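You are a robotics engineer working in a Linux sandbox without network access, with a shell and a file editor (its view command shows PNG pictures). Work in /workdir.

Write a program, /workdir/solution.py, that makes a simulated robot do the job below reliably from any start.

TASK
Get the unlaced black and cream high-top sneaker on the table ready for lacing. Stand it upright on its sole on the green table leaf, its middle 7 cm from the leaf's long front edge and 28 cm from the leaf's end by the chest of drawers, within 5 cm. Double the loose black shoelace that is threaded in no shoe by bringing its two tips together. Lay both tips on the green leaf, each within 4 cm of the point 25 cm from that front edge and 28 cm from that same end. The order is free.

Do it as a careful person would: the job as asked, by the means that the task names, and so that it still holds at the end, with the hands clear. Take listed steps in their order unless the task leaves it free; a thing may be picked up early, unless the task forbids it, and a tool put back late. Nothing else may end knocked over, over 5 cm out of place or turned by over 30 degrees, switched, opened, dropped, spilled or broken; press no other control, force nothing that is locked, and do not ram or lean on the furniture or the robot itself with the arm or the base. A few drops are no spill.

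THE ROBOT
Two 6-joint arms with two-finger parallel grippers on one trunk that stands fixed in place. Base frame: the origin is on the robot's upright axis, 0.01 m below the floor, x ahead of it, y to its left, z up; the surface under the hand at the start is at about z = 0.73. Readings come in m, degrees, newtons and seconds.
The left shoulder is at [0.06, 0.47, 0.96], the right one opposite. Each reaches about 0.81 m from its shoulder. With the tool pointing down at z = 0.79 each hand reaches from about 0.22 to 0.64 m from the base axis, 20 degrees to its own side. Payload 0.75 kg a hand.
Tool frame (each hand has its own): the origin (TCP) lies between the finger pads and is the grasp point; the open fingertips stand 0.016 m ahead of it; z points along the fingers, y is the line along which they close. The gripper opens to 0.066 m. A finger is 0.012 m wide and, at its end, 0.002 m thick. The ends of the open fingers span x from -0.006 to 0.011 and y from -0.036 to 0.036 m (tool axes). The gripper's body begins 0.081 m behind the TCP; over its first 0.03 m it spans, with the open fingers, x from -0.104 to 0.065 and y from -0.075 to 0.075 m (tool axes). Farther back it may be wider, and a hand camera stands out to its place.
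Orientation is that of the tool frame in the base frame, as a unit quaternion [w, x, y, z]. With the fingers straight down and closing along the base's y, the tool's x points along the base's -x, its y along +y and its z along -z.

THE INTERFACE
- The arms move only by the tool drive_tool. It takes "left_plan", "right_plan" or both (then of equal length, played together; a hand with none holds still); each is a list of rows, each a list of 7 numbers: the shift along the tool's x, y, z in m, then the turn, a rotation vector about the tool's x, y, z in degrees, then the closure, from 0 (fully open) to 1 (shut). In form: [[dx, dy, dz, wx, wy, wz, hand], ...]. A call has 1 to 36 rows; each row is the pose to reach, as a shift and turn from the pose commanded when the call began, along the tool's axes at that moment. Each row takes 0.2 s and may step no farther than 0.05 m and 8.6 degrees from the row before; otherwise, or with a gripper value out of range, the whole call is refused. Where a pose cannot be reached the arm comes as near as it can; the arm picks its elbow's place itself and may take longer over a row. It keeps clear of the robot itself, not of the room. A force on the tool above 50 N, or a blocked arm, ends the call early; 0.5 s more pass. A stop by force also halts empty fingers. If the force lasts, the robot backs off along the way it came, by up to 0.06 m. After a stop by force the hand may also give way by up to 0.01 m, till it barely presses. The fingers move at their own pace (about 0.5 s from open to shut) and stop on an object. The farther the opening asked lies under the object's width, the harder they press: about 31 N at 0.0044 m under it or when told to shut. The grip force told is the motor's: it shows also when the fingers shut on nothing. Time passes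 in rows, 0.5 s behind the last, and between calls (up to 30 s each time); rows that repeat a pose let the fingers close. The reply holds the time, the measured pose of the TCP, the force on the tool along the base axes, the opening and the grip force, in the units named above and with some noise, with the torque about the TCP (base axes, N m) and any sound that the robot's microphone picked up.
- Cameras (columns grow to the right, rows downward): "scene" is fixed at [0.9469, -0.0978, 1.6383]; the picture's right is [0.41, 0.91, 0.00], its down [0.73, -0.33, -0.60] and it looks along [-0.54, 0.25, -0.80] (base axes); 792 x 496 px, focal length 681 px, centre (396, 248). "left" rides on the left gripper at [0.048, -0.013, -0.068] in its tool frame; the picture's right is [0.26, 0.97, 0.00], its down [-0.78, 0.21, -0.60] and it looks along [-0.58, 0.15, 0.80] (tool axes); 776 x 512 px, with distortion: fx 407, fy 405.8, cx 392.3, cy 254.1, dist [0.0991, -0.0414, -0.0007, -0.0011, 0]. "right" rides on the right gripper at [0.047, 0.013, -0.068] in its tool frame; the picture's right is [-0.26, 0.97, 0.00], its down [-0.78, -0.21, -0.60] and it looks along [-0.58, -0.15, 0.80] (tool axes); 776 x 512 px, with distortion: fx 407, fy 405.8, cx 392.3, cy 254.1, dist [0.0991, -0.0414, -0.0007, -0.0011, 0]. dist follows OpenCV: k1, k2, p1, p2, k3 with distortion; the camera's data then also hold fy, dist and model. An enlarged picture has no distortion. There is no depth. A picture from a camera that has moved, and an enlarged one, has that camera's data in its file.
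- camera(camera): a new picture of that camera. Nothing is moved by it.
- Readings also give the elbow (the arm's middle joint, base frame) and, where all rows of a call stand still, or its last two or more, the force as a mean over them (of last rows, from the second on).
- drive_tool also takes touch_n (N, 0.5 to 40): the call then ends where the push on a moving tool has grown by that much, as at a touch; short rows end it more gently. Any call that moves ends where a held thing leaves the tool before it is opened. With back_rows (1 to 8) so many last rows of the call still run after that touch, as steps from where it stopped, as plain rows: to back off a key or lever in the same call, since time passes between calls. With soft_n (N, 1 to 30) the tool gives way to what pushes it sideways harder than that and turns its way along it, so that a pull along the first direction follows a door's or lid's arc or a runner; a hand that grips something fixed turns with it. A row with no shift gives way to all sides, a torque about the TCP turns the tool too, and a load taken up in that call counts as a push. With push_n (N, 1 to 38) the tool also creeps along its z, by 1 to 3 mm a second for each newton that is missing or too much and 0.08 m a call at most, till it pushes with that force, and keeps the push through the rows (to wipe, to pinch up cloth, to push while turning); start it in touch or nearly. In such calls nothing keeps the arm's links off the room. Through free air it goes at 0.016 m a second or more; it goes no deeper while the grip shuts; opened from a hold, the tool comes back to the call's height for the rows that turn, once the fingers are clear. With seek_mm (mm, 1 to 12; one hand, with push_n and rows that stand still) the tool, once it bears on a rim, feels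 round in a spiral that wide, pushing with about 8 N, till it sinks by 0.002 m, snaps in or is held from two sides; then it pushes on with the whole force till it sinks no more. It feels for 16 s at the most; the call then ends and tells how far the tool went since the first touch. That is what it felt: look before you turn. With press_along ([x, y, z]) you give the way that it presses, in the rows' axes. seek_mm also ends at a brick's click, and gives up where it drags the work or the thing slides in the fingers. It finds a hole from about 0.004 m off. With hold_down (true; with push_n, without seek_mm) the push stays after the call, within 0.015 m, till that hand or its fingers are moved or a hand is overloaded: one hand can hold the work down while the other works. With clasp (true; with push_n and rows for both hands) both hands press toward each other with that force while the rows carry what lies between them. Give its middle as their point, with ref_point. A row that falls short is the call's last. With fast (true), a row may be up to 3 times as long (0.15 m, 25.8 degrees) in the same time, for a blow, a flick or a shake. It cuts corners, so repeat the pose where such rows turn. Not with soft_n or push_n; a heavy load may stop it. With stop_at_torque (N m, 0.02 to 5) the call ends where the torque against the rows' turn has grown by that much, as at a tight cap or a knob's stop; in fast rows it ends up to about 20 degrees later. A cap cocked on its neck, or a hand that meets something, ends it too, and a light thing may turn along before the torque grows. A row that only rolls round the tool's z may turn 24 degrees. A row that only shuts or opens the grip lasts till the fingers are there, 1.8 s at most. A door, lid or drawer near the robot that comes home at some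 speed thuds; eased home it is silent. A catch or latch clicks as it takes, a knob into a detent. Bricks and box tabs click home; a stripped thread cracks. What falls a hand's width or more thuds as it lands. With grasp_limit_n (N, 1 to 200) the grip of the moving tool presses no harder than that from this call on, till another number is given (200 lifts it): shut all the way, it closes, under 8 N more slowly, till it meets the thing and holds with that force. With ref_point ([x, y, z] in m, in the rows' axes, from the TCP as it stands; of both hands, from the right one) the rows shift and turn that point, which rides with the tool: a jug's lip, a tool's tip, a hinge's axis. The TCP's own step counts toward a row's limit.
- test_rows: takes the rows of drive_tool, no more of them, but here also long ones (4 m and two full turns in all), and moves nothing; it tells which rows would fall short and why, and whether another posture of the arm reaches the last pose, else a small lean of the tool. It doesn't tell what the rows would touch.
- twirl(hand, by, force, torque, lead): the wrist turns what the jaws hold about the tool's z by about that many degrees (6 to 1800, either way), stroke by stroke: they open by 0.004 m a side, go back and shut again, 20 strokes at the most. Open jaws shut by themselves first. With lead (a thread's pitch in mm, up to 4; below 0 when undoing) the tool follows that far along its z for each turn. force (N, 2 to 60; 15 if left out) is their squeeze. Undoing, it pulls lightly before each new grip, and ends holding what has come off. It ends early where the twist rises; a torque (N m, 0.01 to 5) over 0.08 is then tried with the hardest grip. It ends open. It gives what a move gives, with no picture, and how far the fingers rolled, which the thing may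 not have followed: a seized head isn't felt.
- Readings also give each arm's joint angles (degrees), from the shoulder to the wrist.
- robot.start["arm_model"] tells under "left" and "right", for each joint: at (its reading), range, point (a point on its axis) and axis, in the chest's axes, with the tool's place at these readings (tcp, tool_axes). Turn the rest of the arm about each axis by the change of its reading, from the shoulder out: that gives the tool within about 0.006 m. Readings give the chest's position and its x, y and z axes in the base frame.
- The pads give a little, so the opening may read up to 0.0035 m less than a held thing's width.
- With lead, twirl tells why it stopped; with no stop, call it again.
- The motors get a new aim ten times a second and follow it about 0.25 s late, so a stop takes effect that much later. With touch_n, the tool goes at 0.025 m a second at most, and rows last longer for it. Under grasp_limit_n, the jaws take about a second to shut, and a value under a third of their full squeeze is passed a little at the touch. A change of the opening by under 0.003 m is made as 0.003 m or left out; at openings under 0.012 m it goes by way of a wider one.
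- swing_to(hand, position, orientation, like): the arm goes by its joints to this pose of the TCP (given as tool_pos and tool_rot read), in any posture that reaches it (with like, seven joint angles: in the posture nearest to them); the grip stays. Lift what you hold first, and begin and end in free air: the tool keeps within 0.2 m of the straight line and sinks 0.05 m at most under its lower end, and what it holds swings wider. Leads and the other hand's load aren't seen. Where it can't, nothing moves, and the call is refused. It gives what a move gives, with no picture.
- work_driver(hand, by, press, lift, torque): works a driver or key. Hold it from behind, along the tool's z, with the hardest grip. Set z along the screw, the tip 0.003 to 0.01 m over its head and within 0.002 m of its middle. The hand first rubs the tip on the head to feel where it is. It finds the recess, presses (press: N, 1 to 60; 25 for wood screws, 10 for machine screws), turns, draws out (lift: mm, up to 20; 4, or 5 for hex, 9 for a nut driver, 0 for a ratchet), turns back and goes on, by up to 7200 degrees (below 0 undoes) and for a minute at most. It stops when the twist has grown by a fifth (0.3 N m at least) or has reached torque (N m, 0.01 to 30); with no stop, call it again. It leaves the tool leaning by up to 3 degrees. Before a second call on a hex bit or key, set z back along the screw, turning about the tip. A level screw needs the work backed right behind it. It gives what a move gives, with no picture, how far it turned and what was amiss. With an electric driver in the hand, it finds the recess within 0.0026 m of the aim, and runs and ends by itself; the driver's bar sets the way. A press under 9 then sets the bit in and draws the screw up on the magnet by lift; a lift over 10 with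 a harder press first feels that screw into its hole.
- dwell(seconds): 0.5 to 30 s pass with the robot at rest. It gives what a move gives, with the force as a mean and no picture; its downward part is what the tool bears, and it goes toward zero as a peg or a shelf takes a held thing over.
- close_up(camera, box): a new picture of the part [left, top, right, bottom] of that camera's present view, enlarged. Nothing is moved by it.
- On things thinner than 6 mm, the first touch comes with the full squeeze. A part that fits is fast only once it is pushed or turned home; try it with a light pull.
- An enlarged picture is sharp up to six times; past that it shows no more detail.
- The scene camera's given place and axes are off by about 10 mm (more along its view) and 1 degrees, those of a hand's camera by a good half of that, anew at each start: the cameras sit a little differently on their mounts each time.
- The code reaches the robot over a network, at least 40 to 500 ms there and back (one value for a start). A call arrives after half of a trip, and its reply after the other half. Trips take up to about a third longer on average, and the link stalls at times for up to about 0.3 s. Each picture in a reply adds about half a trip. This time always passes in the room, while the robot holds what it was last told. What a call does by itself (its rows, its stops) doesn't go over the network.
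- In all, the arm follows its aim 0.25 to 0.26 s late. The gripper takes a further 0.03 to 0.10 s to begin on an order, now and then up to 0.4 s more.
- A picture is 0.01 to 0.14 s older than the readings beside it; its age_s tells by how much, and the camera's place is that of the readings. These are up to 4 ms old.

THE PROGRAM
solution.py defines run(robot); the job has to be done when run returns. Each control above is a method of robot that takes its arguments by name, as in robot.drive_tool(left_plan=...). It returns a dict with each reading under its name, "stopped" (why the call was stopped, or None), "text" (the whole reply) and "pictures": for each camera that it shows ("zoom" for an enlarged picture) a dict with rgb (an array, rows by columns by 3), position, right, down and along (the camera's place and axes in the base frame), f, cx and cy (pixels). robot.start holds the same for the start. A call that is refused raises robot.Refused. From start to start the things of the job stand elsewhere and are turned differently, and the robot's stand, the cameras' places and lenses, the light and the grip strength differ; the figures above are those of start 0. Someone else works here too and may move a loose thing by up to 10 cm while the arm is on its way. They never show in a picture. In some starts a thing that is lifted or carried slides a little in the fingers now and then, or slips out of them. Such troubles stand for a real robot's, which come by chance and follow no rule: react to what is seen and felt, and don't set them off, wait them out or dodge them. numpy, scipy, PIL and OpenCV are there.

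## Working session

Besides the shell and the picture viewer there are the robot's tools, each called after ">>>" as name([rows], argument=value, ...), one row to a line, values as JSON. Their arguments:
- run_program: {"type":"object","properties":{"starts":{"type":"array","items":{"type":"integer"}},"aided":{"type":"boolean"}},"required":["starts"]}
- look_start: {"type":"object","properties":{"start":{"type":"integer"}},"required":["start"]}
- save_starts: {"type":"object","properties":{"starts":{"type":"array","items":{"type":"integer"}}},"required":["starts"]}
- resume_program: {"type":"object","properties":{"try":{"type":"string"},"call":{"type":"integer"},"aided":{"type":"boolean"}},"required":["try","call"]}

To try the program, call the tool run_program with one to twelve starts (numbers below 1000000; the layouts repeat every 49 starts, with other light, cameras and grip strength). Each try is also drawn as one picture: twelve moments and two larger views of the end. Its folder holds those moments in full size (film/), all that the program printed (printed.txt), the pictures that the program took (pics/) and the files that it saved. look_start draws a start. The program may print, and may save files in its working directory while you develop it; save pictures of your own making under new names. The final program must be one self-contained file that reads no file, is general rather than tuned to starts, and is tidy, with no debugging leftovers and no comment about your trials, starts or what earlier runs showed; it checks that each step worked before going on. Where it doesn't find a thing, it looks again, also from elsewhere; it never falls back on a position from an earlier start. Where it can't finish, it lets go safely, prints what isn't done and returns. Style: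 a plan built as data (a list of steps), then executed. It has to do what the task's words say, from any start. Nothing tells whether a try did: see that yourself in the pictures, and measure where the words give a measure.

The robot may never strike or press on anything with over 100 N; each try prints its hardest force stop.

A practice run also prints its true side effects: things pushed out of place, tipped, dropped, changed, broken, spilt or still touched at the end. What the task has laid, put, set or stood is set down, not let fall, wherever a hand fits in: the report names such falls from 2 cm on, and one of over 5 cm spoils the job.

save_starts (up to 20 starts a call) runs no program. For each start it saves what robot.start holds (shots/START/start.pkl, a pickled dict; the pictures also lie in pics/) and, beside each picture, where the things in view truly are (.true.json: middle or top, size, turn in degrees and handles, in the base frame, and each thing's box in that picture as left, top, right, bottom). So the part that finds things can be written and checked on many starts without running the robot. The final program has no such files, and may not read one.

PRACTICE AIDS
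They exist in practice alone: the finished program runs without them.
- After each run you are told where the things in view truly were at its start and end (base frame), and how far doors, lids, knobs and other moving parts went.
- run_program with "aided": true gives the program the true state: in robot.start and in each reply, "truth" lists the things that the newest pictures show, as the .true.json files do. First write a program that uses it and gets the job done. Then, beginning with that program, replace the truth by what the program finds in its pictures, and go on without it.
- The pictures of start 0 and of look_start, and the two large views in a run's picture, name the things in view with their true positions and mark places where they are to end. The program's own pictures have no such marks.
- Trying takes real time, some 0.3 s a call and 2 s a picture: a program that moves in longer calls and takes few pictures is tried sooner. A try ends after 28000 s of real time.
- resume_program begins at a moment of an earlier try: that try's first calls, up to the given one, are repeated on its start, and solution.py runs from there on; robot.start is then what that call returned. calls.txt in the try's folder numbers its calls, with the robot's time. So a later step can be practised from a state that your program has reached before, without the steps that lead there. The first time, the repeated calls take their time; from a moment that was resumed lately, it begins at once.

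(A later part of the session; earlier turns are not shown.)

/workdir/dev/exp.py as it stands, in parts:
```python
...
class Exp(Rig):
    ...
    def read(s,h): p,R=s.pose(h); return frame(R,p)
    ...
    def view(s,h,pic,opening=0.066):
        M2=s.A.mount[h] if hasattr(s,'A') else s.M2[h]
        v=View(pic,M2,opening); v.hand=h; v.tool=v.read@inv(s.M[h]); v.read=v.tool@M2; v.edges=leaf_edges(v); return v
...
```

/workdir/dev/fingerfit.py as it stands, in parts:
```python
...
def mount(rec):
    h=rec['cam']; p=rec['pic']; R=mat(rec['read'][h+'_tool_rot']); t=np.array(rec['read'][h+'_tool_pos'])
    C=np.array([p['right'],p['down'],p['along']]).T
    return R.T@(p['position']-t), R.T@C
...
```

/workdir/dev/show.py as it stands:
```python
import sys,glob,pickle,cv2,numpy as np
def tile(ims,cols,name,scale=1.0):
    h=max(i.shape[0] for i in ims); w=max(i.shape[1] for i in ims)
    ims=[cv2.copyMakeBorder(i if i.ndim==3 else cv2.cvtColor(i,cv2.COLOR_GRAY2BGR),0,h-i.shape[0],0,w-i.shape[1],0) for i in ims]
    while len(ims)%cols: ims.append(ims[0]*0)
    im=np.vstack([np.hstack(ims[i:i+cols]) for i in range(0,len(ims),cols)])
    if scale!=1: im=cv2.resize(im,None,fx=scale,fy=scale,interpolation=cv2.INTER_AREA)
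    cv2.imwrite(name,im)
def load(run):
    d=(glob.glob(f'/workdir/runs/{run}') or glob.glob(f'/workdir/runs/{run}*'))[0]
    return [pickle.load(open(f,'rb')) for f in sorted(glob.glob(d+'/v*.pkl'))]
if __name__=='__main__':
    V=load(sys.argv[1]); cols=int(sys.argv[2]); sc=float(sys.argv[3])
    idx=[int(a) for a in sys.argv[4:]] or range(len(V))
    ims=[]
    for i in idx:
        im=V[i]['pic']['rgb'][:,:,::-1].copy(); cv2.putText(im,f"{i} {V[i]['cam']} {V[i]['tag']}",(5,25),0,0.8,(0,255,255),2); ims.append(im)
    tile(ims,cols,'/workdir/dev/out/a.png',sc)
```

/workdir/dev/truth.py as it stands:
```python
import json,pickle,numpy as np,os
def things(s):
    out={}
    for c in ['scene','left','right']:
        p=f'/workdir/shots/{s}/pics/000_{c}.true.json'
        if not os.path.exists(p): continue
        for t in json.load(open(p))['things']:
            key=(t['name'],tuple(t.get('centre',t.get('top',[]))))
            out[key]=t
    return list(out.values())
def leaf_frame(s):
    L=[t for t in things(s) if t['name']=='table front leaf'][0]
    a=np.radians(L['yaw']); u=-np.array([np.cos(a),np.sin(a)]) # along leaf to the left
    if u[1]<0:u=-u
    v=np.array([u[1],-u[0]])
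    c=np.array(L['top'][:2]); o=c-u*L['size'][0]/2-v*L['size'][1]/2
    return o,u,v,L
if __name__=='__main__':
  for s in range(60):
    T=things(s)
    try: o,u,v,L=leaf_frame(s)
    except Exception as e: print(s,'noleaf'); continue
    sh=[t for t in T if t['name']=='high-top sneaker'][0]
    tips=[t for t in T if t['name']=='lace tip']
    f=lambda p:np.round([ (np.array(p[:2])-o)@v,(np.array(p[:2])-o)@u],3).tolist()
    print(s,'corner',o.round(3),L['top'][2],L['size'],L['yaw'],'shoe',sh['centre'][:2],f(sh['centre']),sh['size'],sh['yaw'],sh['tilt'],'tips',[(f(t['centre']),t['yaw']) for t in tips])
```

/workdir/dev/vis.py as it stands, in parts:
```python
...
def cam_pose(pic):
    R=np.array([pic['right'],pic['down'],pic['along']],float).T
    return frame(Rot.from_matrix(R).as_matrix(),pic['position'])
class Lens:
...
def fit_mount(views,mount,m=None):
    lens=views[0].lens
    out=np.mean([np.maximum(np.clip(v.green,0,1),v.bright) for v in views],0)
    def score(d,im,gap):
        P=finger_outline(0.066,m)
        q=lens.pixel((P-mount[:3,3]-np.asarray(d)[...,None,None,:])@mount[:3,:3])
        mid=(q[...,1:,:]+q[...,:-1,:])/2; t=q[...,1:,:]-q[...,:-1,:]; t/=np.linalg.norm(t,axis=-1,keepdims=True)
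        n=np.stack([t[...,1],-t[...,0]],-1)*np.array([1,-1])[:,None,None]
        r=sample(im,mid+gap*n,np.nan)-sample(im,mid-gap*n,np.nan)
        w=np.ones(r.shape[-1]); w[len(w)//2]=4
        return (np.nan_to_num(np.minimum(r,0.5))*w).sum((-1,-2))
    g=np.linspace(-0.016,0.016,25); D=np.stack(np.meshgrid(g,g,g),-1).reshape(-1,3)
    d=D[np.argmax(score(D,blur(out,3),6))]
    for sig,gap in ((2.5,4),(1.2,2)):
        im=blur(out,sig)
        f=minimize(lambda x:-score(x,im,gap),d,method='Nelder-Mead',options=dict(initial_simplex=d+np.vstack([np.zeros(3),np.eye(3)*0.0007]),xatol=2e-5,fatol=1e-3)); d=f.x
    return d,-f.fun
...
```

View /workdir/dev/out/a.png

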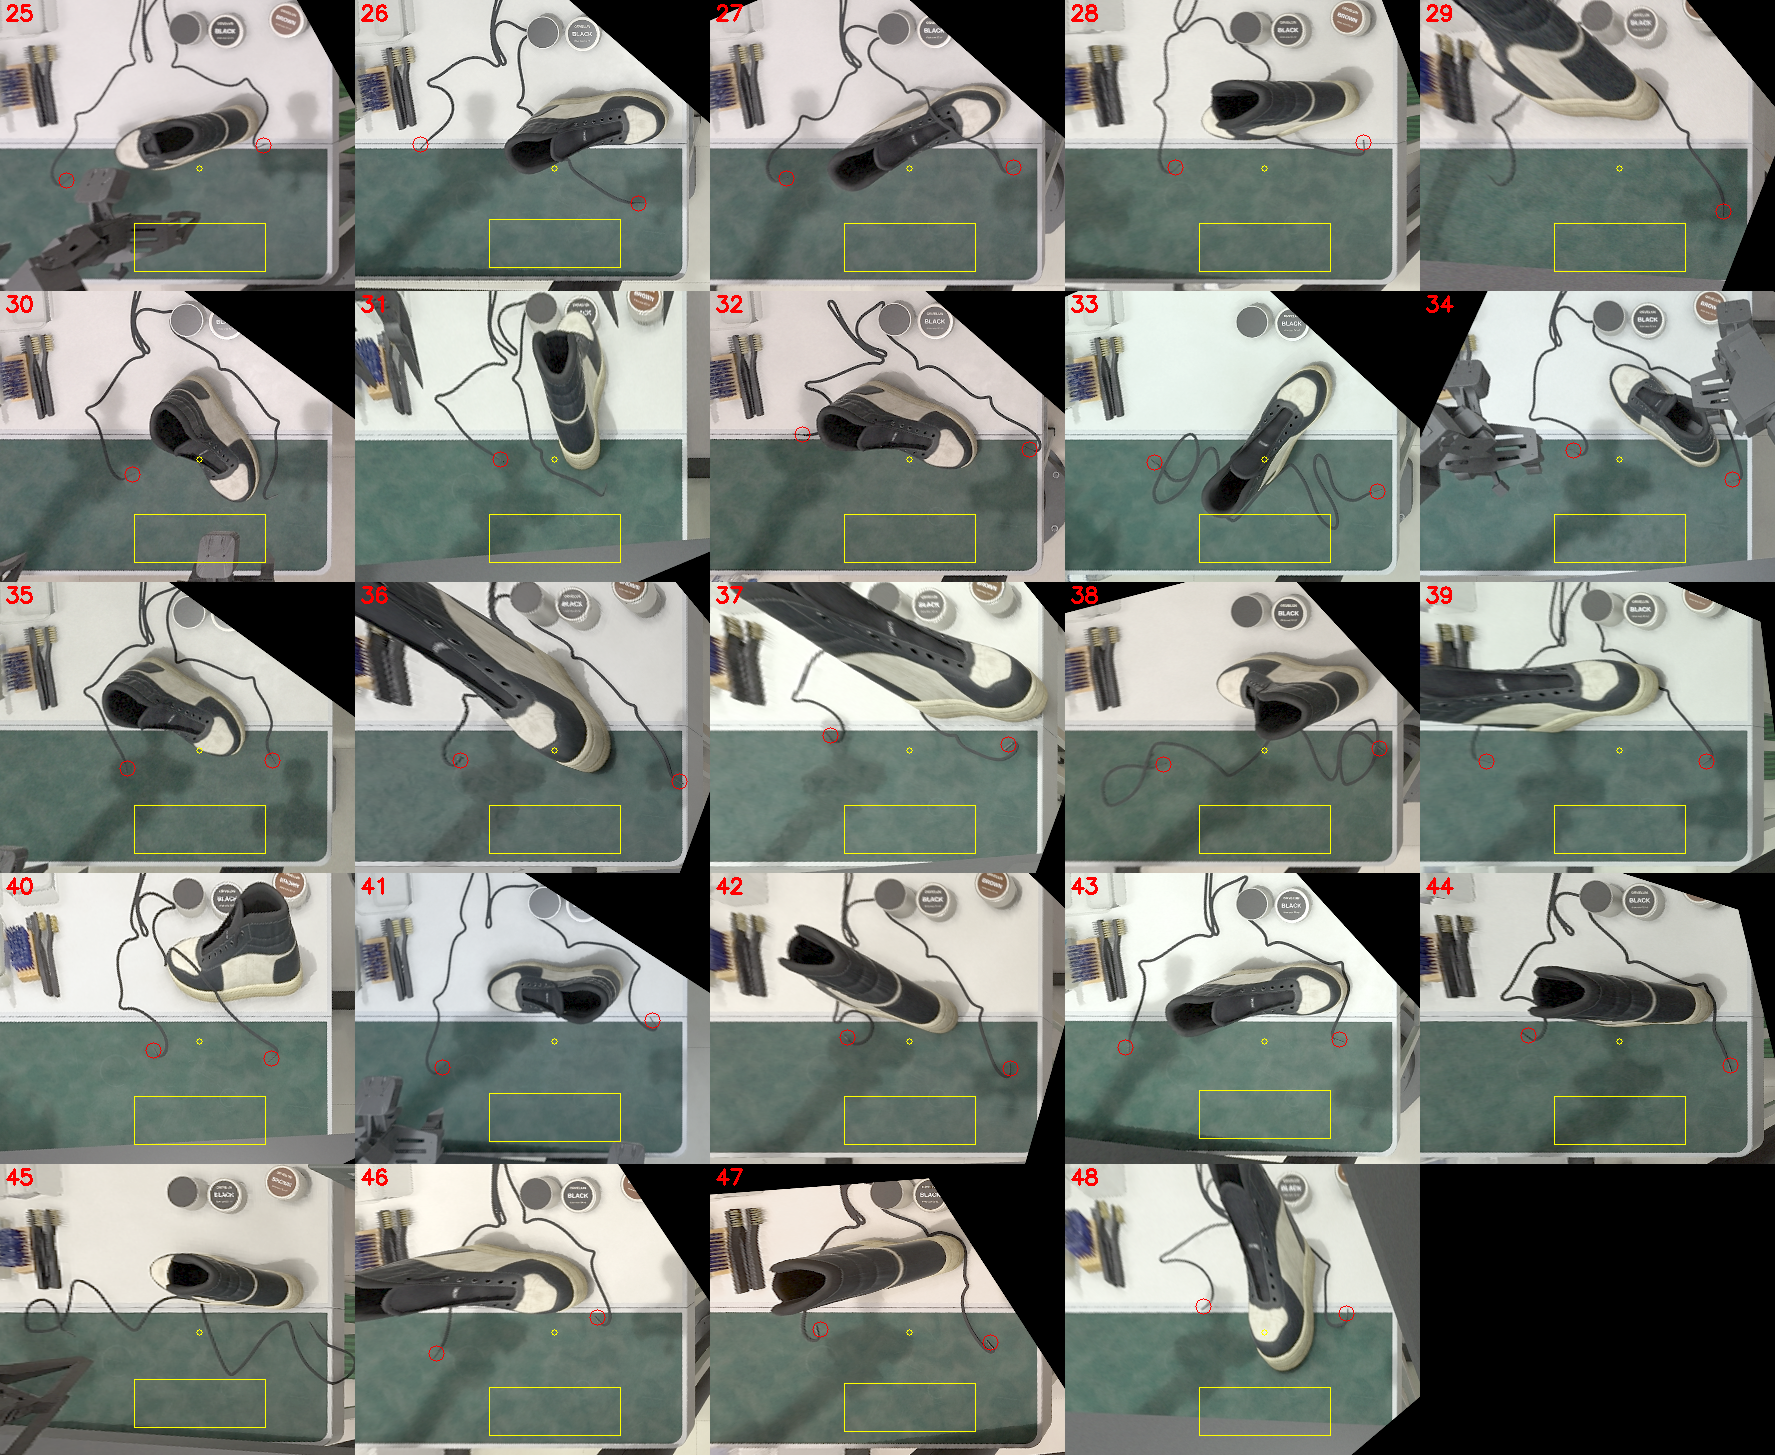

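```bash
mkdir -p /workdir/src; cd /workdir/src; cat > p0_head.py <<'E'
"""Stand the high-top sneaker on the green leaf and lay the loose lace's two tips together.

Poses are 4 x 4 matrices. Unless a name says otherwise they are in the leaf's frame: the origin is
the corner between its long front edge and its end by the chest of drawers, x runs away from the
front edge, y away from that end, and z up from its top. Everything is found with the hands' cameras.
"""
from collections import namedtuple
from itertools import product

import cv2
import numpy as np
from numpy.linalg import inv, norm
from scipy.optimize import minimize
from scipy.spatial.transform import Rotation

SHOE_GOAL = np.array([0.07, 0.28])
TIP_GOAL = np.array([0.25, 0.28])
HANDS = ("right", "left")
OPEN = 0.066
FINGERTIP = 0.016
rad = np.radians


class Setback(Exception):
    """A move that did not go as planned."""


# ---------------------------------------------------------------- geometry

def vec(*parts):
    return np.stack(np.broadcast_arrays(*parts), -1).astype(float)


def unit(v):
    return v / (norm(v, axis=-1, keepdims=True) + 1e-12)


def wrap(angle):
    return (angle + np.pi) % (2 * np.pi) - np.pi


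def grid(*axes):
    """All combinations of the values, as one flat array for each axis."""
    return [a.ravel() for a in np.meshgrid(*axes, indexing="ij")]


def frame(rotation, position):
    position = np.asarray(position, float)
    pose = np.zeros(np.broadcast_shapes(rotation.shape[:-2], position.shape[:-1]) + (4, 4))
    pose[..., :3, :3], pose[..., :3, 3], pose[..., 3, 3] = rotation, position, 1
    return pose


def turn(rotvec):
    rotvec = np.asarray(rotvec, float)
    return Rotation.from_rotvec(rotvec.reshape(-1, 3)).as_matrix().reshape(rotvec.shape + (3,))


def rotvec_of(pose):
    return Rotation.from_matrix(pose[..., :3, :3].reshape(-1, 3, 3)).as_rotvec().reshape(pose.shape[:-2] + (3,))


def about_y(angle):
    return turn(vec(0, angle, 0))


def about_z(angle):
    return turn(vec(0, 0, angle))


def planar(x, y, yaw, z=0):
    return frame(about_z(yaw), vec(x, y, z))


def yaw_of(pose):
    return np.arctan2(pose[..., 1, 0], pose[..., 0, 0])


def place_of(pose):
    return pose[..., :3, 3]


def apply(pose, points):
    """Points (n x 3) in one pose or in each of many."""
    points = np.asarray(points, float)
    return points @ np.swapaxes(pose[..., :3, :3], -1, -2) + (pose[:3, 3] if pose.ndim == 2 else pose[..., None, :3, 3])


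def shifted(pose, shift):
    return frame(pose[..., :3, :3], place_of(pose) + shift)


def raised(pose, height):
    return shifted(pose, vec(0, 0, height))


def backed(pose, way):
    """The tool drawn back along its fingers."""
    return shifted(pose, -way * pose[..., :3, 2])


def blend(first, last, shares):
    """Poses on the straight way between two; the shares make a new first axis."""
    shares = np.reshape(shares, (-1,) + (1,) * (max(first.ndim, last.ndim) - 1))
    return frame(first[..., :3, :3] @ turn(shares * rotvec_of(inv(first) @ last)),
                 place_of(first) + shares * (place_of(last) - place_of(first)))


def pointing(yaw, tilt=0.0, towards=0.0):
    """Fingers down and turned by yaw, then tilted so that they point toward an azimuth."""
    return turn(vec(tilt * np.sin(towards), -tilt * np.cos(towards), 0)) @ about_z(yaw) @ np.diag([-1.0, 1, -1])


def jacobian(function, x, step=1e-5):
    value = function(x)
    return value, np.array([(function(x + e) - value) / step for e in np.eye(len(x)) * step]).T


def polish(cost, x, steps):
    """Local minimum of a cost; the steps give the scale of each unknown."""
    simplex = np.vstack([np.zeros(len(x)), np.eye(len(x))])
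    found = minimize(lambda d: cost(x + d * steps), simplex[0], method="Nelder-Mead",
                     options=dict(initial_simplex=simplex, xatol=0.03, fatol=np.inf))
    return x + found.x * steps


# ---------------------------------------------------------------- the arms' kinematics

SHOULDER = {"left": np.array([0.06, 0.47, 0.96]), "right": np.array([0.06, -0.47, 0.96])}
UPPER_ARM, FOREARM, HAND = 0.3059, 0.3, 0.2


def joints(hand, tool):
    """Azimuth, slope of upper arm and forearm, and the wrist's three angles for a pose in the base frame."""
    wrist = place_of(tool) - HAND * tool[..., :3, 2] - SHOULDER[hand]
    span = norm(wrist, axis=-1)
    azimuth, slope = np.arctan2(wrist[..., 1], wrist[..., 0]), np.arccos(wrist[..., 2] / span)

    def corner(near, far):
        return np.arccos(np.clip((near ** 2 + span ** 2 - far ** 2) / (2 * near * span), -1, 1))

    upper, fore = slope - corner(UPPER_ARM, FOREARM), slope + corner(FOREARM, UPPER_ARM)
    m = np.swapaxes(about_z(azimuth) @ about_y(fore), -1, -2) @ tool[..., :3, :3]
    return vec(azimuth, upper, fore, np.arctan2(m[..., 1, 2], m[..., 0, 2]),
               np.arccos(np.clip(m[..., 2, 2], -1, 1)), np.arctan2(m[..., 2, 1], -m[..., 2, 0]))


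def tool_at(hand, angles):
    azimuth, upper, fore, twist, bend, roll = np.moveaxis(angles, -1, 0)
    forearm = about_z(azimuth) @ about_y(fore)
    rotation = forearm @ about_z(twist) @ about_y(bend) @ about_z(roll)
    elbow = SHOULDER[hand] + UPPER_ARM * (about_z(azimuth) @ about_y(upper))[..., 2]
    return frame(rotation, elbow + FOREARM * forearm[..., 2] + HAND * rotation[..., 2])


def strain(angles):
    """0 for an easy posture, rising near the joints' limits, infinite beyond them."""
    azimuth, upper, fore, twist, bend, roll = np.moveaxis(np.degrees(angles), -1, 0)
    room = vec((79.5 - upper) / 6, (fore - upper - 20) / 14, (150 - fore + upper) / 15, (150 - abs(twist)) / 30,
               (bend - 6) / 12, (121 - bend) / 12, (168 - abs(roll)) / 20)
    return np.where(room.min(-1) < 0, np.inf, (np.clip(1 - room, 0, 1) ** 2).sum(-1))


def joint_twists(hand, tool):
    """How the tool turns and shifts for a small error in each joint."""
    azimuth, _, fore, twist, _, _ = joints(hand, tool)
    forearm = about_z(azimuth) @ about_y(fore)
    wrist = place_of(backed(tool, HAND))
    axes = np.array([[0, 0, 1], forearm[:, 1], forearm[:, 1], forearm[:, 2], (forearm @ about_z(twist))[:, 1], tool[:3, 2]])
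    pivots = np.array([SHOULDER[hand], SHOULDER[hand], wrist - FOREARM * forearm[:, 2], wrist, wrist, wrist])
    return np.c_[axes, np.cross(axes, place_of(tool) - pivots)]


E
cat > p1_pics.py <<'E'
# ---------------------------------------------------------------- pictures

def blur(image, sigma):
    return cv2.GaussianBlur(image, (0, 0), sigma)


def sample(image, pixels, outside=0.0):
    """The image's values at any array of (column, row) places."""
    flat = np.asarray(pixels, np.float32).reshape(-1, 2)
    padded = np.vstack([flat, np.zeros((1024 - len(flat) % 1024, 2), np.float32)]).reshape(-1, 1024, 2)
    values = cv2.remap(image, padded, None, cv2.INTER_LINEAR, borderValue=outside)
    return values.ravel()[:len(flat)].reshape(np.shape(pixels)[:-1])


def camera_pose(picture):
    axes = np.array([picture["right"], picture["down"], picture["along"]], float).T
    return frame(Rotation.from_matrix(axes).as_matrix(), picture["position"])


class Lens:
    def __init__(self, picture):
        self.focal = np.array([picture["f"], picture.get("fy", picture["f"])])
        self.centre = np.array([picture["cx"], picture["cy"]])
        self.distortion = np.array(picture.get("dist", np.zeros(5)), float)
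        self.shape = picture["rgb"].shape[:2]

    def pixels(self, points):
        depth = np.maximum(points[..., 2], 1e-3)
        x, y = points[..., 0] / depth, points[..., 1] / depth
        k1, k2, p1, p2, k3 = self.distortion
        r = np.minimum(x * x + y * y, 1.5)
        k = 1 + r * (k1 + r * (k2 + r * k3))
        return np.stack([x * k + 2 * p1 * x * y + p2 * (r + 2 * x * x),
                         y * k + 2 * p2 * x * y + p1 * (r + 2 * y * y)], -1) * self.focal + self.centre

    def rays(self, pixels):
        if not len(pixels):
            return np.zeros((0, 3))
        plain = (np.asarray(pixels, float) - self.centre) / self.focal
        xy = cv2.undistortPoints(plain.reshape(-1, 1, 2), np.eye(3), self.distortion).reshape(-1, 2)
        return np.c_[xy, np.ones(len(xy))]


def finger_outlines(opening):
    """The edges of both fingers as the hand's camera sees them, in the tool's frame."""
    back = np.linspace(0, 0.045, 12)[:, None]
    edge = np.vstack([[0.0086, 0, FINGERTIP] + back[::-1] * [0.251, 0.292, -1],
                      [-0.0012, 0, FINGERTIP] + back * [-0.272, 0.051, -1]]) + [0, opening / 2, 0]
    return np.array([edge * [1, -1, 1], edge])


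def finger_mask(lens, mount, opening):
    mask = np.zeros(lens.shape, np.uint8)
    for side, outline in zip((-1, 1), finger_outlines(opening)):
        q = lens.pixels(apply(inv(mount), outline))
        beyond = [q[-1] + 600 * unit(q[-1] - q[-2]), [lens.centre[0] + side * 1500, 1500], q[0] + 600 * unit(q[0] - q[1])]
        cv2.fillPoly(mask, [np.vstack([q, beyond]).round().astype(np.int32)], 1)
    return mask


class View:
    """A hand's picture, sorted into green, bright and black by measures that shadows and exposure leave alone."""

    def __init__(self, picture, mount, opening=OPEN):
        self.lens, self.pose = Lens(picture), None
        fingers = finger_mask(self.lens, mount, opening)
        self.free = cv2.dilate(fingers, cv2.getStructuringElement(cv2.MORPH_ELLIPSE, (15, 15))) == 0
        rgb = blur(picture["rgb"].astype(np.float32), 0.7)
        tint = np.log(rgb + 4) - np.log(rgb[..., :1] + 4)
        tint -= np.median(tint[fingers > 0], axis=0)
        light = rgb.mean(2)
        leaf = (blur(tint[..., 1], 2) > 0.12) & self.free & (light < 140)
        if leaf.sum() > 3000:
            level, shade = np.median(light[leaf]), np.median(tint[..., 1][leaf])
        else:
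            level, shade = np.percentile(light[self.free], 80) / 4, 0.28
        self.light = light / np.float32(level)
        self.green = tint[..., 1] / np.float32(shade)
        self.yellow = -tint[..., 2]
        self.bright = np.clip((self.light - 1.2) / 1.2, 0, 1)
        self.black = np.clip(1 - np.clip(self.green, 0, 1) - self.bright, 0, 1)

    def pixels(self, points):
        return self.lens.pixels(apply(inv(self.pose), points.reshape(-1, 3))).reshape(points.shape[:-1] + (2,))

    def known(self, image):
        """The image with nan where the fingers hide the room."""
        return np.where(self.free, image, np.nan).astype(np.float32)


def fit_mount(pictures, mount):
    """The camera's true place on its hand, from where the open fingers show."""
    views = [View(picture, mount) for picture in pictures]
    room, lens, outlines = np.mean([1 - view.black for view in views], 0), views[0].lens, finger_outlines(OPEN)

    def contrast(offset, image, gap):
        q = lens.pixels((outlines - place_of(mount) - offset[..., None, None, :]) @ mount[:3, :3])
        middle, way = (q[..., 1:, :] + q[..., :-1, :]) / 2, unit(np.diff(q, axis=-2))
        out = gap * way[..., ::-1] * [1, -1] * np.array([1, -1])[:, None, None]
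        step = sample(image, middle + out, np.nan) - sample(image, middle - out, np.nan)
        step = np.nan_to_num(np.minimum(step, 0.5))
        return step.sum((-1, -2)) + 3 * step[..., step.shape[-1] // 2].sum(-1)

    offsets = vec(*grid(*[np.linspace(-0.016, 0.016, 25)] * 3))
    offset = offsets[contrast(offsets, blur(room, 3), 6).argmax()]
    for sigma, gap in ((2.5, 4), (1.2, 2)):
        image = blur(room, sigma)
        offset = polish(lambda d: -contrast(d, image, gap), offset, 0.0007)
    return shifted(mount, offset)


# ---------------------------------------------------------------- the leaf

# The green top's front, back and end borders: a point on each, its way with the green to the right, and its normal.
BORDER_POINT = np.array([[0.006, 0, 0], [0.294, 0, 0], [0, 0.001, 0]])
BORDER_WAY = np.array([[0, 1, 0], [0, -1, 0], [-1, 0, 0]])
BORDER_NORMAL = np.array([[1, 0, 0], [1, 0, 0], [0, 1, 0]])


def border_rays(view):
    """Rays through the places where green meets the light rim, and rays a little farther along that border."""
    edges = cv2.Canny(np.clip(np.sqrt(view.light) * 100, 0, 255).astype(np.uint8), 30, 60, L2gradient=True) > 0
    rows, columns = np.nonzero(edges & view.free)
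    smooth, green, q = blur(view.light, 1.5), blur(view.green, 1.5), vec(columns, rows)
    out = unit(vec(cv2.Sobel(smooth, -1, 1, 0)[rows, columns], cv2.Sobel(smooth, -1, 0, 1)[rows, columns]))
    inner, outer = q - 5 * out, q + 3 * out
    good = ((sample(green, inner) > 0.5) & (sample(view.light, inner) < 1.7) & (sample(view.light, outer) > 1.8)
            & (sample(green, outer) < 0.5) & (sample(view.yellow, outer) < 0.12))
    every = max(1, good.sum() // 500)
    q, out = q[good][::every], out[good][::every]
    return view.lens.rays(q), view.lens.rays(q + 3 * out[:, ::-1] * [-1, 1])


def on_table(camera, rays):
    ways = rays @ camera[:3, :3].T
    return place_of(camera) - ways * camera[2, 3] / np.minimum(ways[:, 2:], -0.05)


def border_kinds(camera, rays, further, cosine):
    """Which border each piece runs along (-1 for none), and how far beside it it lies."""
    points = on_table(camera, rays)
    agreement = unit(on_table(camera, further) - points) @ BORDER_WAY.T
    kind = np.where(agreement.max(1) > cosine, agreement.argmax(1), -1)
    return kind, ((points - BORDER_POINT[kind]) * BORDER_NORMAL[kind]).sum(1)


def rough_leaf(cameras, borders, height=0.72):
    """The leaf's pose in the base frame to a few centimetres, by a vote of its borders; None if it is not seen."""
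    best, bins = (0, None), np.arange(-1, 1, 0.005)
    for yaw in rad(np.arange(-70, 71, 2)):
        leaf = planar(0, 0, yaw, height)
        kind, beside = np.hstack([border_kinds(inv(leaf) @ camera, *rays, 0.99) for camera, rays in zip(cameras, borders)])
        votes = [np.convolve(np.histogram(beside[which], bins)[0], np.bartlett(19), "same")
                 for which in ((kind == 0) | (kind == 1), kind == 2)]
        score = sum(np.sqrt(vote.max()) for vote in votes)
        if score > best[0] and min(vote.max() for vote in votes) > 30:
            best = score, leaf @ planar(*[bins[vote.argmax()] for vote in votes], 0)
    return best[1]


def off_border(camera, rays, kind):
    """The rays' angles (milliradians) off the borders that they should meet."""
    normal = np.cross(BORDER_POINT[kind] - place_of(camera), BORDER_WAY[kind]) @ camera[:3, :3]
    return 1000 * (normal * rays).sum(1) / norm(normal[:, :2], axis=1)


def straight_part(rays):
    """Two rays that stand for the longest straight run among many, and how many lie in that run."""
    xy = rays[:, :2]
    first, second = np.random.default_rng(0).integers(len(xy), size=(2, 200))
    normal = unit(xy[first] - xy[second])[:, ::-1] * [-1, 1]
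    near = (abs(normal @ xy.T - (normal * xy[first]).sum(1)[:, None]) < 0.003) & (first != second)[:, None]
    run = xy[near[near.sum(1).argmax()]]
    way = np.linalg.svd(run - run.mean(0), full_matrices=False)[2][0]
    return np.c_[run.mean(0) + np.outer([-1, 1], way) * (run @ way).std(), [1, 1]], len(run)


class Atlas:
    """Where the leaf stands and by how much each arm's joints are off their readings, learnt from borders and touches."""
    JOINT_ERROR = rad([0.4, 0.4, 0.5, 2, 1.5, 3])
    PASSING_ERROR = np.r_[rad([0.1, 0.12, 0.15, 0.4, 0.4, 0.6]), [0.001] * 3]

    def __init__(self, leaf):
        self.prior = self.state = np.r_[place_of(leaf), yaw_of(leaf), np.zeros(12)]
        self.spread = np.r_[0.03, 0.03, 0.012, 0.06, self.JOINT_ERROR, self.JOINT_ERROR]
        self.covariance, self.findings = np.diag(self.spread ** 2), []

    @property
    def leaf(self):
        return planar(*self.state[[0, 1, 3, 2]])

    @classmethod
    def locator(cls, hand, reading):
        """The tool's true pose at a reading, as a function of the state and of that moment's own errors."""
        twists, first = joint_twists(hand, reading), 4 + 6 * HANDS.index(hand)

        def locate(state, passing=np.zeros(9)):
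            passing = passing * cls.PASSING_ERROR
            error = (state[first:first + 6] + passing[:6]) @ twists
            tool = frame(turn(error[:3]) @ reading[:3, :3], place_of(reading) + error[3:] + passing[6:])
            return inv(planar(*state[[0, 1, 3, 2]])) @ tool
        return locate

    def true(self, hand, reading):
        return self.locator(hand, reading)(self.state)

    def reading(self, hand, tool):
        """What the arm has to read for its tool to be at a pose."""
        reading = self.leaf @ tool
        for _ in range(2):
            reading = reading @ inv(self.true(hand, reading)) @ tool
        return reading

    def learn(self, locate, misfit):
        """Take in a measurement: a misfit of the tool's pose, in standard deviations. Gives that pose as a function."""
        slope = jacobian(lambda passing: misfit(locate(self.state, passing)), np.zeros(9), 1e-3)[1]
        noise = slope @ slope.T + np.eye(len(slope))
        weight = inv(np.linalg.cholesky(noise))
        self.findings.append(lambda state: weight @ misfit(locate(state)))
        for _ in range(2):
            value, change = jacobian(lambda state: np.concatenate(
                [(state - self.prior) / self.spread] + [finding(state) for finding in self.findings]), self.state)
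            self.covariance = inv(change.T @ change)
            self.state = self.state - self.covariance @ change.T @ value
        return lambda: locate(self.state, -slope.T @ np.linalg.solve(noise, misfit(locate(self.state))))

    def learn_borders(self, locate, mount, rays, further):
        """Take in the borders that a picture shows. Gives the tool's pose at that picture as a function."""
        kind, _ = border_kinds(locate(self.state) @ mount, rays, further, 0.95)
        off, change = jacobian(lambda state: off_border(locate(state) @ mount, rays, kind), self.state)
        likely = off ** 2 < 3.5 ** 2 * (((change @ self.covariance) * change).sum(1) + 100)
        lines = []
        for border in range(3):
            chosen = likely & (kind == border)
            if chosen.sum() >= 20:
                ends, count = straight_part(rays[chosen])
                if count >= 20 and norm(ends[0] - ends[1]) > 0.04:
                    lines += [(end, border, 1 + 7.5 / np.sqrt(count)) for end in ends]
        if not lines:
            return lambda: locate(self.state)
        ends, borders, errors = map(np.array, zip(*lines))
        return self.learn(locate, lambda tool: off_border(tool @ mount, ends, borders) / errors)


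E
cat > p2_things.py <<'E'
# ---------------------------------------------------------------- the sneaker

# Its shape in its own frame (x toward the toe, from its middle): half width and height along its length.
SHOE_X = [-0.144, -0.140, -0.132, -0.120, -0.100, -0.070, -0.040, -0.020, 0.0, 0.03, 0.055, 0.09, 0.12, 0.137, 0.144]
SHOE_WIDTH = [0.002, 0.016, 0.027, 0.035, 0.041, 0.043, 0.042, 0.042, 0.043, 0.048, 0.053, 0.05, 0.037, 0.02, 0.002]
SHOE_HEIGHT = [0.025, 0.070, 0.138, 0.143, 0.143, 0.143, 0.143, 0.125, 0.100, 0.080, 0.068, 0.057, 0.051, 0.042, 0.025]
SHOE_BOXES = [((-0.144, -0.044, 0), (-0.01, 0.044, 0.15)), ((-0.01, -0.052, 0), (0.05, 0.052, 0.1)),
              ((0.05, -0.052, 0), (0.144, 0.052, 0.065))]


def shoe_skin(step):
    """Points on the sneaker, their outward normals scaled by area, and which of them are cream."""
    x = np.r_[np.linspace(-0.144, -0.132, 4)[:-1], np.arange(-0.132, 0.14, step), 0.144][:, None]
    arc = np.linspace(0, np.pi, int(0.3 / step))
    power = np.interp(x, [-0.06, 0], [5, 2.6])
    radius = (abs(np.cos(arc) / np.interp(x, SHOE_X, SHOE_WIDTH)) ** power
              + abs(np.sin(arc) / np.interp(x, SHOE_X, SHOE_HEIGHT)) ** power) ** (-1 / power)
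    mesh = vec(x, radius * np.cos(arc), radius * np.sin(arc))
    points = ((mesh[1:, 1:] + mesh[:-1, 1:] + mesh[1:, :-1] + mesh[:-1, :-1]) / 4).reshape(-1, 3)
    areas = np.cross(mesh[:-1, 1:] - mesh[1:, :-1], mesh[1:, 1:] - mesh[:-1, :-1]).reshape(-1, 3) / 2
    x, y, z = points.T
    side = (x > -0.085) & (x < 0.035) & (z < np.interp(x, [-0.085, -0.04, 0.035], [0.09, 0.085, 0.05]))
    cap = (((x - 0.098) / 0.03) ** 2 + (y / 0.033) ** 2 < 1)
    return points, areas, (z < 0.025) | side | cap


COARSE_SKIN, FINE_SKIN = shoe_skin(0.02), shoe_skin(0.005)


def shoe_match(view, images, poses, skin, size=1.0):
    """The area on which a view agrees with the sneaker at each pose, less the area on which it does not; and the area seen."""
    points, areas, cream = skin
    towards = (apply(inv(poses), place_of(view.pose)[None]) - points * size)
    facing = np.maximum((unit(towards) * areas).sum(-1), 0) * size ** 2
    pixels = view.pixels(apply(poses, points * size))
    agreement = np.empty(facing.shape, np.float32)
    for image, part in zip(images, (~cream, cream)):
        agreement[..., part] = sample(image, pixels[..., part, :], np.nan)
    return np.nansum(facing * agreement, -1), (facing * ~cream * np.isfinite(agreement)).sum(-1)


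def shoe_images(view, sigma):
    black = view.black * np.clip(1.5 - view.yellow / 0.15, 0, 1)
    not_cream = np.clip(black + np.clip(view.green, 0, 1), 0, 1)
    return [view.known(blur(image, sigma)) for image in (2 * black - 1, -1.5 * not_cream)]


def find_shoe(views, xs, ys, yaws):
    """The upright sneaker's pose among these places, how well it fits (1 at best), and the black area seen of it."""
    def total(images, poses, skin, size=1.0):
        return np.sum([shoe_match(view, pair, poses, skin, size) for view, pair in zip(views, images)], 0)

    places = vec(*grid(xs, ys, yaws))
    rough, sharp = [[shoe_images(view, sigma) for view in views] for sigma in (5, 1.5)]
    scores = np.concatenate([total(rough, planar(*part.T), COARSE_SKIN)[0]
                             for part in np.array_split(places, 1 + len(places) // 2000)])
    fits = []
    for _ in range(3):
        seed = places[scores.argmax()]
        scores[(norm(places[:, :2] - seed[:2], axis=1) < 0.05) & (abs(wrap(places[:, 2] - seed[2])) < 0.6)] = -np.inf
        fit = polish(lambda p: -total(sharp, planar(*p), FINE_SKIN)[0], seed, np.array([0.008, 0.008, 0.08]))
        fits.append((*total(sharp, planar(*fit), FINE_SKIN), fit))
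    score, seen, fit = max(fits, key=lambda entry: entry[0])
    return planar(*fit), score / max(seen, 1e-4), seen


E
cat > /workdir/dev/build.py <<'E'
import glob
open('/workdir/dev/sol.py','w').write(''.join(open(f).read() for f in sorted(glob.glob('/workdir/src/p*.py'))).rstrip('\n')+'\n')
E
cd ../dev; python3 build.py; cat > u1.py <<'E'
from sol import *
from show import load,tile
import pickle,time,sys
from truth import things,leaf_frame
np.set_printoptions(precision=1,suppress=True,linewidth=200)
S=[0,1,3,4,6,9,17,20,28,33,40,45]
def qmat(q): return Rotation.from_quat([*q[1:],q[0]]).as_matrix()
def true_leaf(s):
    o,u,v,L=leaf_frame(s); return planar(o[0],o[1],np.arctan2(v[1],v[0]),L['top'][2])
def true_shoe(s):
    t=[t for t in things(s) if t['name']=='high-top sneaker'][0]
    return inv(true_leaf(s))@planar(t['centre'][0],t['centre'][1],np.radians(t['yaw']),t['foot_top_z'][0])
def true_tips(s): return [inv(true_leaf(s))@planar(*t['centre'][:2],rad(t['yaw']),t['centre'][2]) for t in things(s) if t['name']=='lace tip']
def solve(s,run=None):
    recs=load(run or f'007_start{s}'); d=pickle.load(open(f'/workdir/shots/{s}/start.pkl','rb')); M={};M2={}
    for h in HANDS:
        M[h]=inv(frame(qmat(d[h+'_tool_rot']),d[h+'_tool_pos']))@camera_pose(d['pictures'][h])
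        M2[h]=fit_mount([r['pic'] for r in recs if r['cam']==h][:2]+[d['pictures'][h]],M[h])
    views=[]
    for r in recs:
        h=r['cam']
        if h=='scene': continue
        v=View(r['pic'],M2[h],r['read'][h+'_opening']); v.hand=h; v.rgb=r['pic']['rgb']; v.tag=r['tag']; v.reading=camera_pose(r['pic'])@inv(M[h]); v.borders=border_rays(v); views.append(v)
    A=Atlas(rough_leaf([v.reading@M2[v.hand] for v in views[:4]],[v.borders for v in views[:4]]))
    f=[A.learn_borders(A.locator(v.hand,v.reading),M2[v.hand],*v.borders) for v in views]
    for v,g in zip(views,f): v.pose=g()@M2[v.hand]
    return views,A
def draw(v,Sh):
    im=v.rgb[:,:,::-1].copy(); P,Ar,C=FINE_SKIN
    f=((apply(inv(Sh),place_of(v.pose))-P)*Ar).sum(1)>0
    for q,c in zip(v.pixels(apply(Sh,P))[f].astype(int),C[f]):
        if 0<=q[0]<im.shape[1] and 0<=q[1]<im.shape[0]: im[q[1],q[0]]=(0,0,255) if c else (0,255,0)
    return im
if __name__=='__main__':
    ims=[]
    for s in S:
        t=time.time(); views,A=solve(s); t1=time.time(); g=[0.25,0.28,0]
        Sh,q,seen=find_shoe(views,np.arange(0.1,0.56,0.02),np.arange(0,0.5,0.02),rad(np.arange(0,360,15))); T=true_shoe(s)
        print(s,'goal',(apply(A.leaf,g)-apply(true_leaf(s),g))*1000,'shoe',apply(inv(T),place_of(Sh))[:2]*1000,np.degrees(yaw_of(inv(T)@Sh)).round(1),round(q,2),round(seen,4),round(t1-t,1),round(time.time()-t1,1))
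        for v in views[1::2]:
            c=v.pixels(apply(Sh,[[0,0,0.07]]))[0].astype(int); c=np.clip(c,[160,160],[v.rgb.shape[1]-160,v.rgb.shape[0]-160]); ims.append(draw(v,Sh)[c[1]-160:c[1]+160,c[0]-160:c[0]+160])
    tile(ims[:12],4,'out/a.png',1.3)
E
python3 u1.py
```

```text
0 goal [ 0.6  3.9 -0.7] shoe [-1.   1.4] -2.4 0.43 0.0499 0.7 2.8
1 goal [-0.7 -5.4 -0.5] shoe [-0.8  3.1] -1.5 0.4 0.0566 0.7 2.7
3 goal [ 2.9 13.  -1.8] shoe [-9.1 -1. ] 0.9 0.31 0.0558 0.7 2.9
4 goal [-1.3 -4.8  2.5] shoe [-3.7 -5.2] 1.8 0.36 0.0525 0.7 2.7
6 goal [ -3.9 -16.   -3.4] shoe [-4.   3.9] -2.5 0.45 0.055 0.6 2.4
9 goal [6.9 1.2 1.1] shoe [0.2 2.2] -2.4 0.39 0.0561 0.6 2.5
17 goal [-2.1 -0.5  0.7] shoe [-1.  -5.3] 1.2 0.41 0.0451 0.6 2.8
20 goal [-3.4  1.3  1.1] shoe [-4.1 -6.4] 2.1 0.43 0.0558 0.6 2.5
28 goal [-3.7 -5.6 -2. ] shoe [-3.2 -1.4] 1.0 0.45 0.0618 0.6 2.6
33 goal [-2.7 -5.9  0.1] shoe [1.8 3.1] -0.8 0.41 0.0547 0.6 2.6
40 goal [3.5 6.1 1.4] shoe [-2.6 -4.7] 0.9 0.32 0.0499 0.6 2.5
45 goal [ 0.2 18.5  4.1] shoe [-7.6 -6.1] 1.7 0.38 0.0639 0.6 2.6
```

View /workdir/dev/out/a.png

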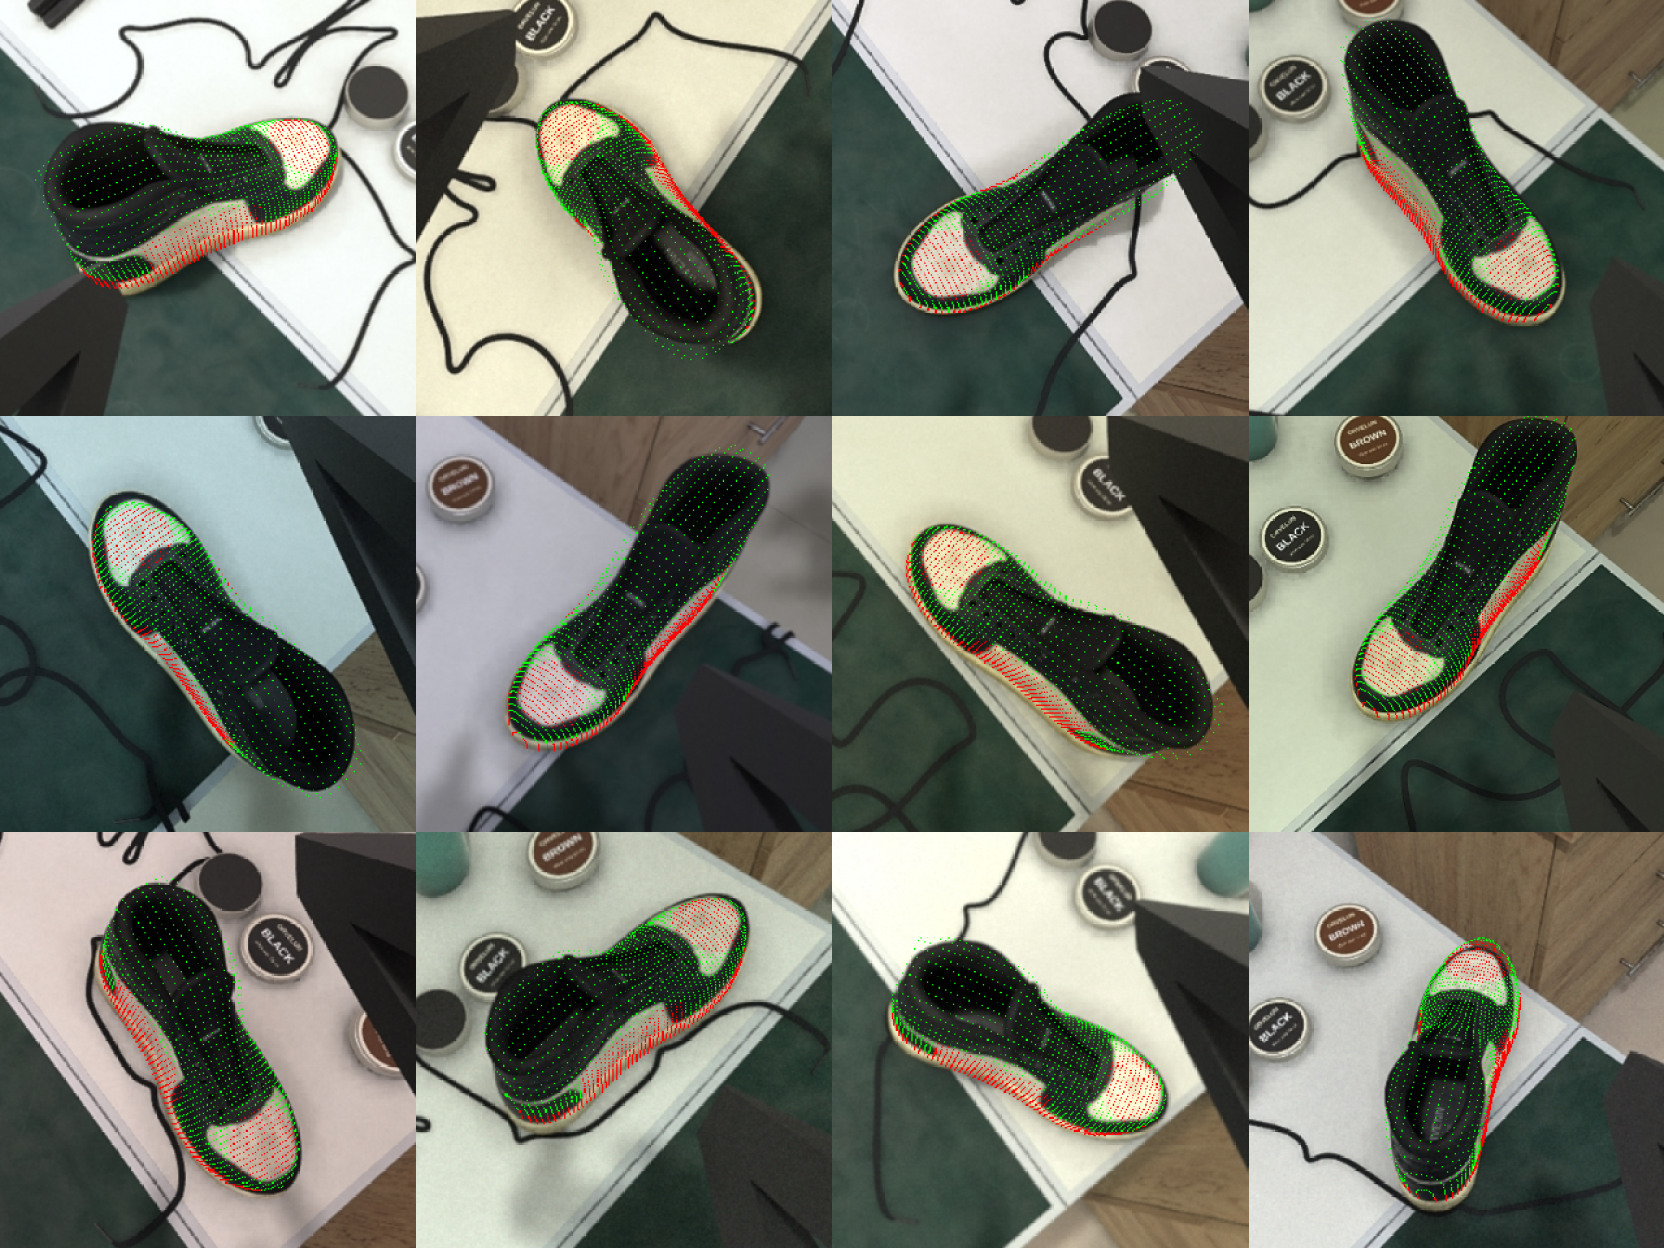

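```bash
cd /workdir/src; cat > p3_lace.py <<'E'
# ---------------------------------------------------------------- the lace

AGLET = 0.022
CELL = 0.001
AREA = np.array([[0.0, -0.04], [0.56, 0.84]])
AREA_POINTS = vec(*np.meshgrid(*[np.arange(*span, CELL) for span in AREA.T], indexing="ij"), 0.0015)
Tip = namedtuple("Tip", "pose score")


def cells(points):
    return ((points[..., :2] - AREA[0]) / CELL)[..., ::-1]


def ink_map(view, shoe):
    """How black each spot of the table is; nan where the view does not show it."""
    pixels_per_cell = view.lens.focal[0] * CELL / view.pose[2, 3]
    image = view.known(blur(view.black, max(0.3, 0.4 * pixels_per_cell)))
    if shoe is not None:
        points = FINE_SKIN[0]
        for part in (points[:, 0] < -0.02, abs(points[:, 0] - 0.01) < 0.05, points[:, 0] > 0.04):
            outline = view.pixels(apply(shoe, points[part] * [1.06, 1.2, 1.05])).clip(-5000, 5000)
            cv2.fillConvexPoly(image, cv2.convexHull(outline.astype(np.int32)), np.nan)
    ink = sample(image, view.pixels(AREA_POINTS), np.nan)
    ink[norm(AREA_POINTS - place_of(view.pose), axis=-1) > 1.8 * view.pose[2, 3]] = np.nan
    return ink


def arc(centre, radius, half_angle, count, middle=0.0):
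    angles = middle + np.linspace(-half_angle, half_angle, count)
    return vec(centre + radius * np.cos(angles), radius * np.sin(angles), 0)


# Around an aglet (x toward its free end): the aglet itself, the bare table beside its free half, and where the lace goes on.
CORE = vec(np.linspace(-0.009, 0.0095, 9), 0, 0)
HALO = np.vstack([arc(0.009, 0.005, np.pi / 2, 7), vec(*grid([-0.003, 0.001, 0.005], [-0.005, 0.005]), 0)])
TAIL = arc(-0.011, 0.012, 1.6, 15, np.pi)


def aglet_score(ink, poses):
    core, halo, tail = [sample(ink, cells(apply(poses, part)), np.nan) for part in (CORE, HALO, TAIL)]
    line = (core.mean(-1) + np.sort(core, -1)[..., :2].mean(-1)) / 2
    bare = (halo.mean(-1) + np.sort(halo, -1)[..., -2:].mean(-1)) / 2
    goes_on = np.nan_to_num(tail, nan=0.5).max(-1)
    return np.nan_to_num(np.minimum(line, goes_on) - bare, nan=-1)


def find_tips(ink):
    """The free ends of thin black lines: poses at the aglets' middles, with x toward the end. The clearest comes first."""
    plain = np.nan_to_num(ink)
    lines = plain - cv2.morphologyEx(plain, cv2.MORPH_OPEN, np.ones((9, 9), np.uint8))
    spots = AREA_POINTS[lines > 0.3]
    ring = arc(0, 0.008, np.pi * 15 / 16, 16)
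    around = sample(ink, cells(spots[:, None] + ring), 1.0)
    inward = np.clip(around - 0.2, 0, 1) @ ring
    ends = around.mean(1) < 0.4
    spots, inward = spots[ends], inward[ends]
    yaws = np.arctan2(-inward[:, 1], -inward[:, 0])[:, None] + rad([-16, -8, 0, 8, 16])
    poses = (planar(spots[:, :1], spots[:, 1:2], yaws) @ planar(-0.009, 0, 0)).reshape(-1, 4, 4)
    scores, tips = aglet_score(ink, poses), []
    while len(scores) and scores.max() > 0.1 and len(tips) < 8:
        seed = poses[scores.argmax()]
        fit = polish(lambda p: -aglet_score(ink, planar(*p)), np.r_[seed[:2, 3], yaw_of(seed)], np.array([0.001, 0.001, 0.06]))
        tips.append(Tip(planar(*fit), float(aglet_score(ink, planar(*fit)))))
        scores[(norm(place_of(poses) - place_of(seed), axis=1) < 0.006)] = 0
    return sorted(tips, key=lambda tip: -tip.score)


E
cd ../dev; python3 build.py; cat > u2.py <<'E'
from u1 import *
def inkpic(ink,tips,true,tag=''):
    im=cv2.cvtColor((255*(1-np.nan_to_num(ink))).astype(np.uint8),cv2.COLOR_GRAY2BGR); im[np.isnan(ink)]=(200,160,120)
    for T in true: cv2.circle(im,tuple(cells(place_of(T)).astype(int).tolist()),22,(0,200,0))
    for t in tips:
        a,b=cells(apply(t.pose,[[-0.011,0,0],[0.011,0,0]])).astype(int).tolist(); cv2.circle(im,b,9,(0,0,255))
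    im=im[::-1,::-1].copy()
    for t in tips:
        b=(np.array(ink.shape[::-1])-cells(place_of(t.pose))).astype(int); cv2.putText(im,f'{t.score:.2f}',(int(b[0])+12,int(b[1])+20),0,0.6,(0,0,255),2)
    cv2.putText(im,tag,(5,25),0,0.9,(255,0,0),2)
    return im
if __name__=='__main__':
    ims=[]
    for s in map(int,sys.argv[1:]):
        views,A=solve(s); Sh=true_shoe(s); Sh[2,3]=0
        for v in views:
            t=time.time(); ink=ink_map(v,Sh); tips=find_tips(ink); ims.append(inkpic(ink,tips,true_tips(s),f'{s} {v.hand}')); 
        print(time.time()-t)
    tile(ims,4,'out/a.png',0.55)
E
python3 u2.py 0 3 45 33
```

```text
0.14957427978515625
0.1565992832183838
0.1491255760192871
0.16191864013671875
```

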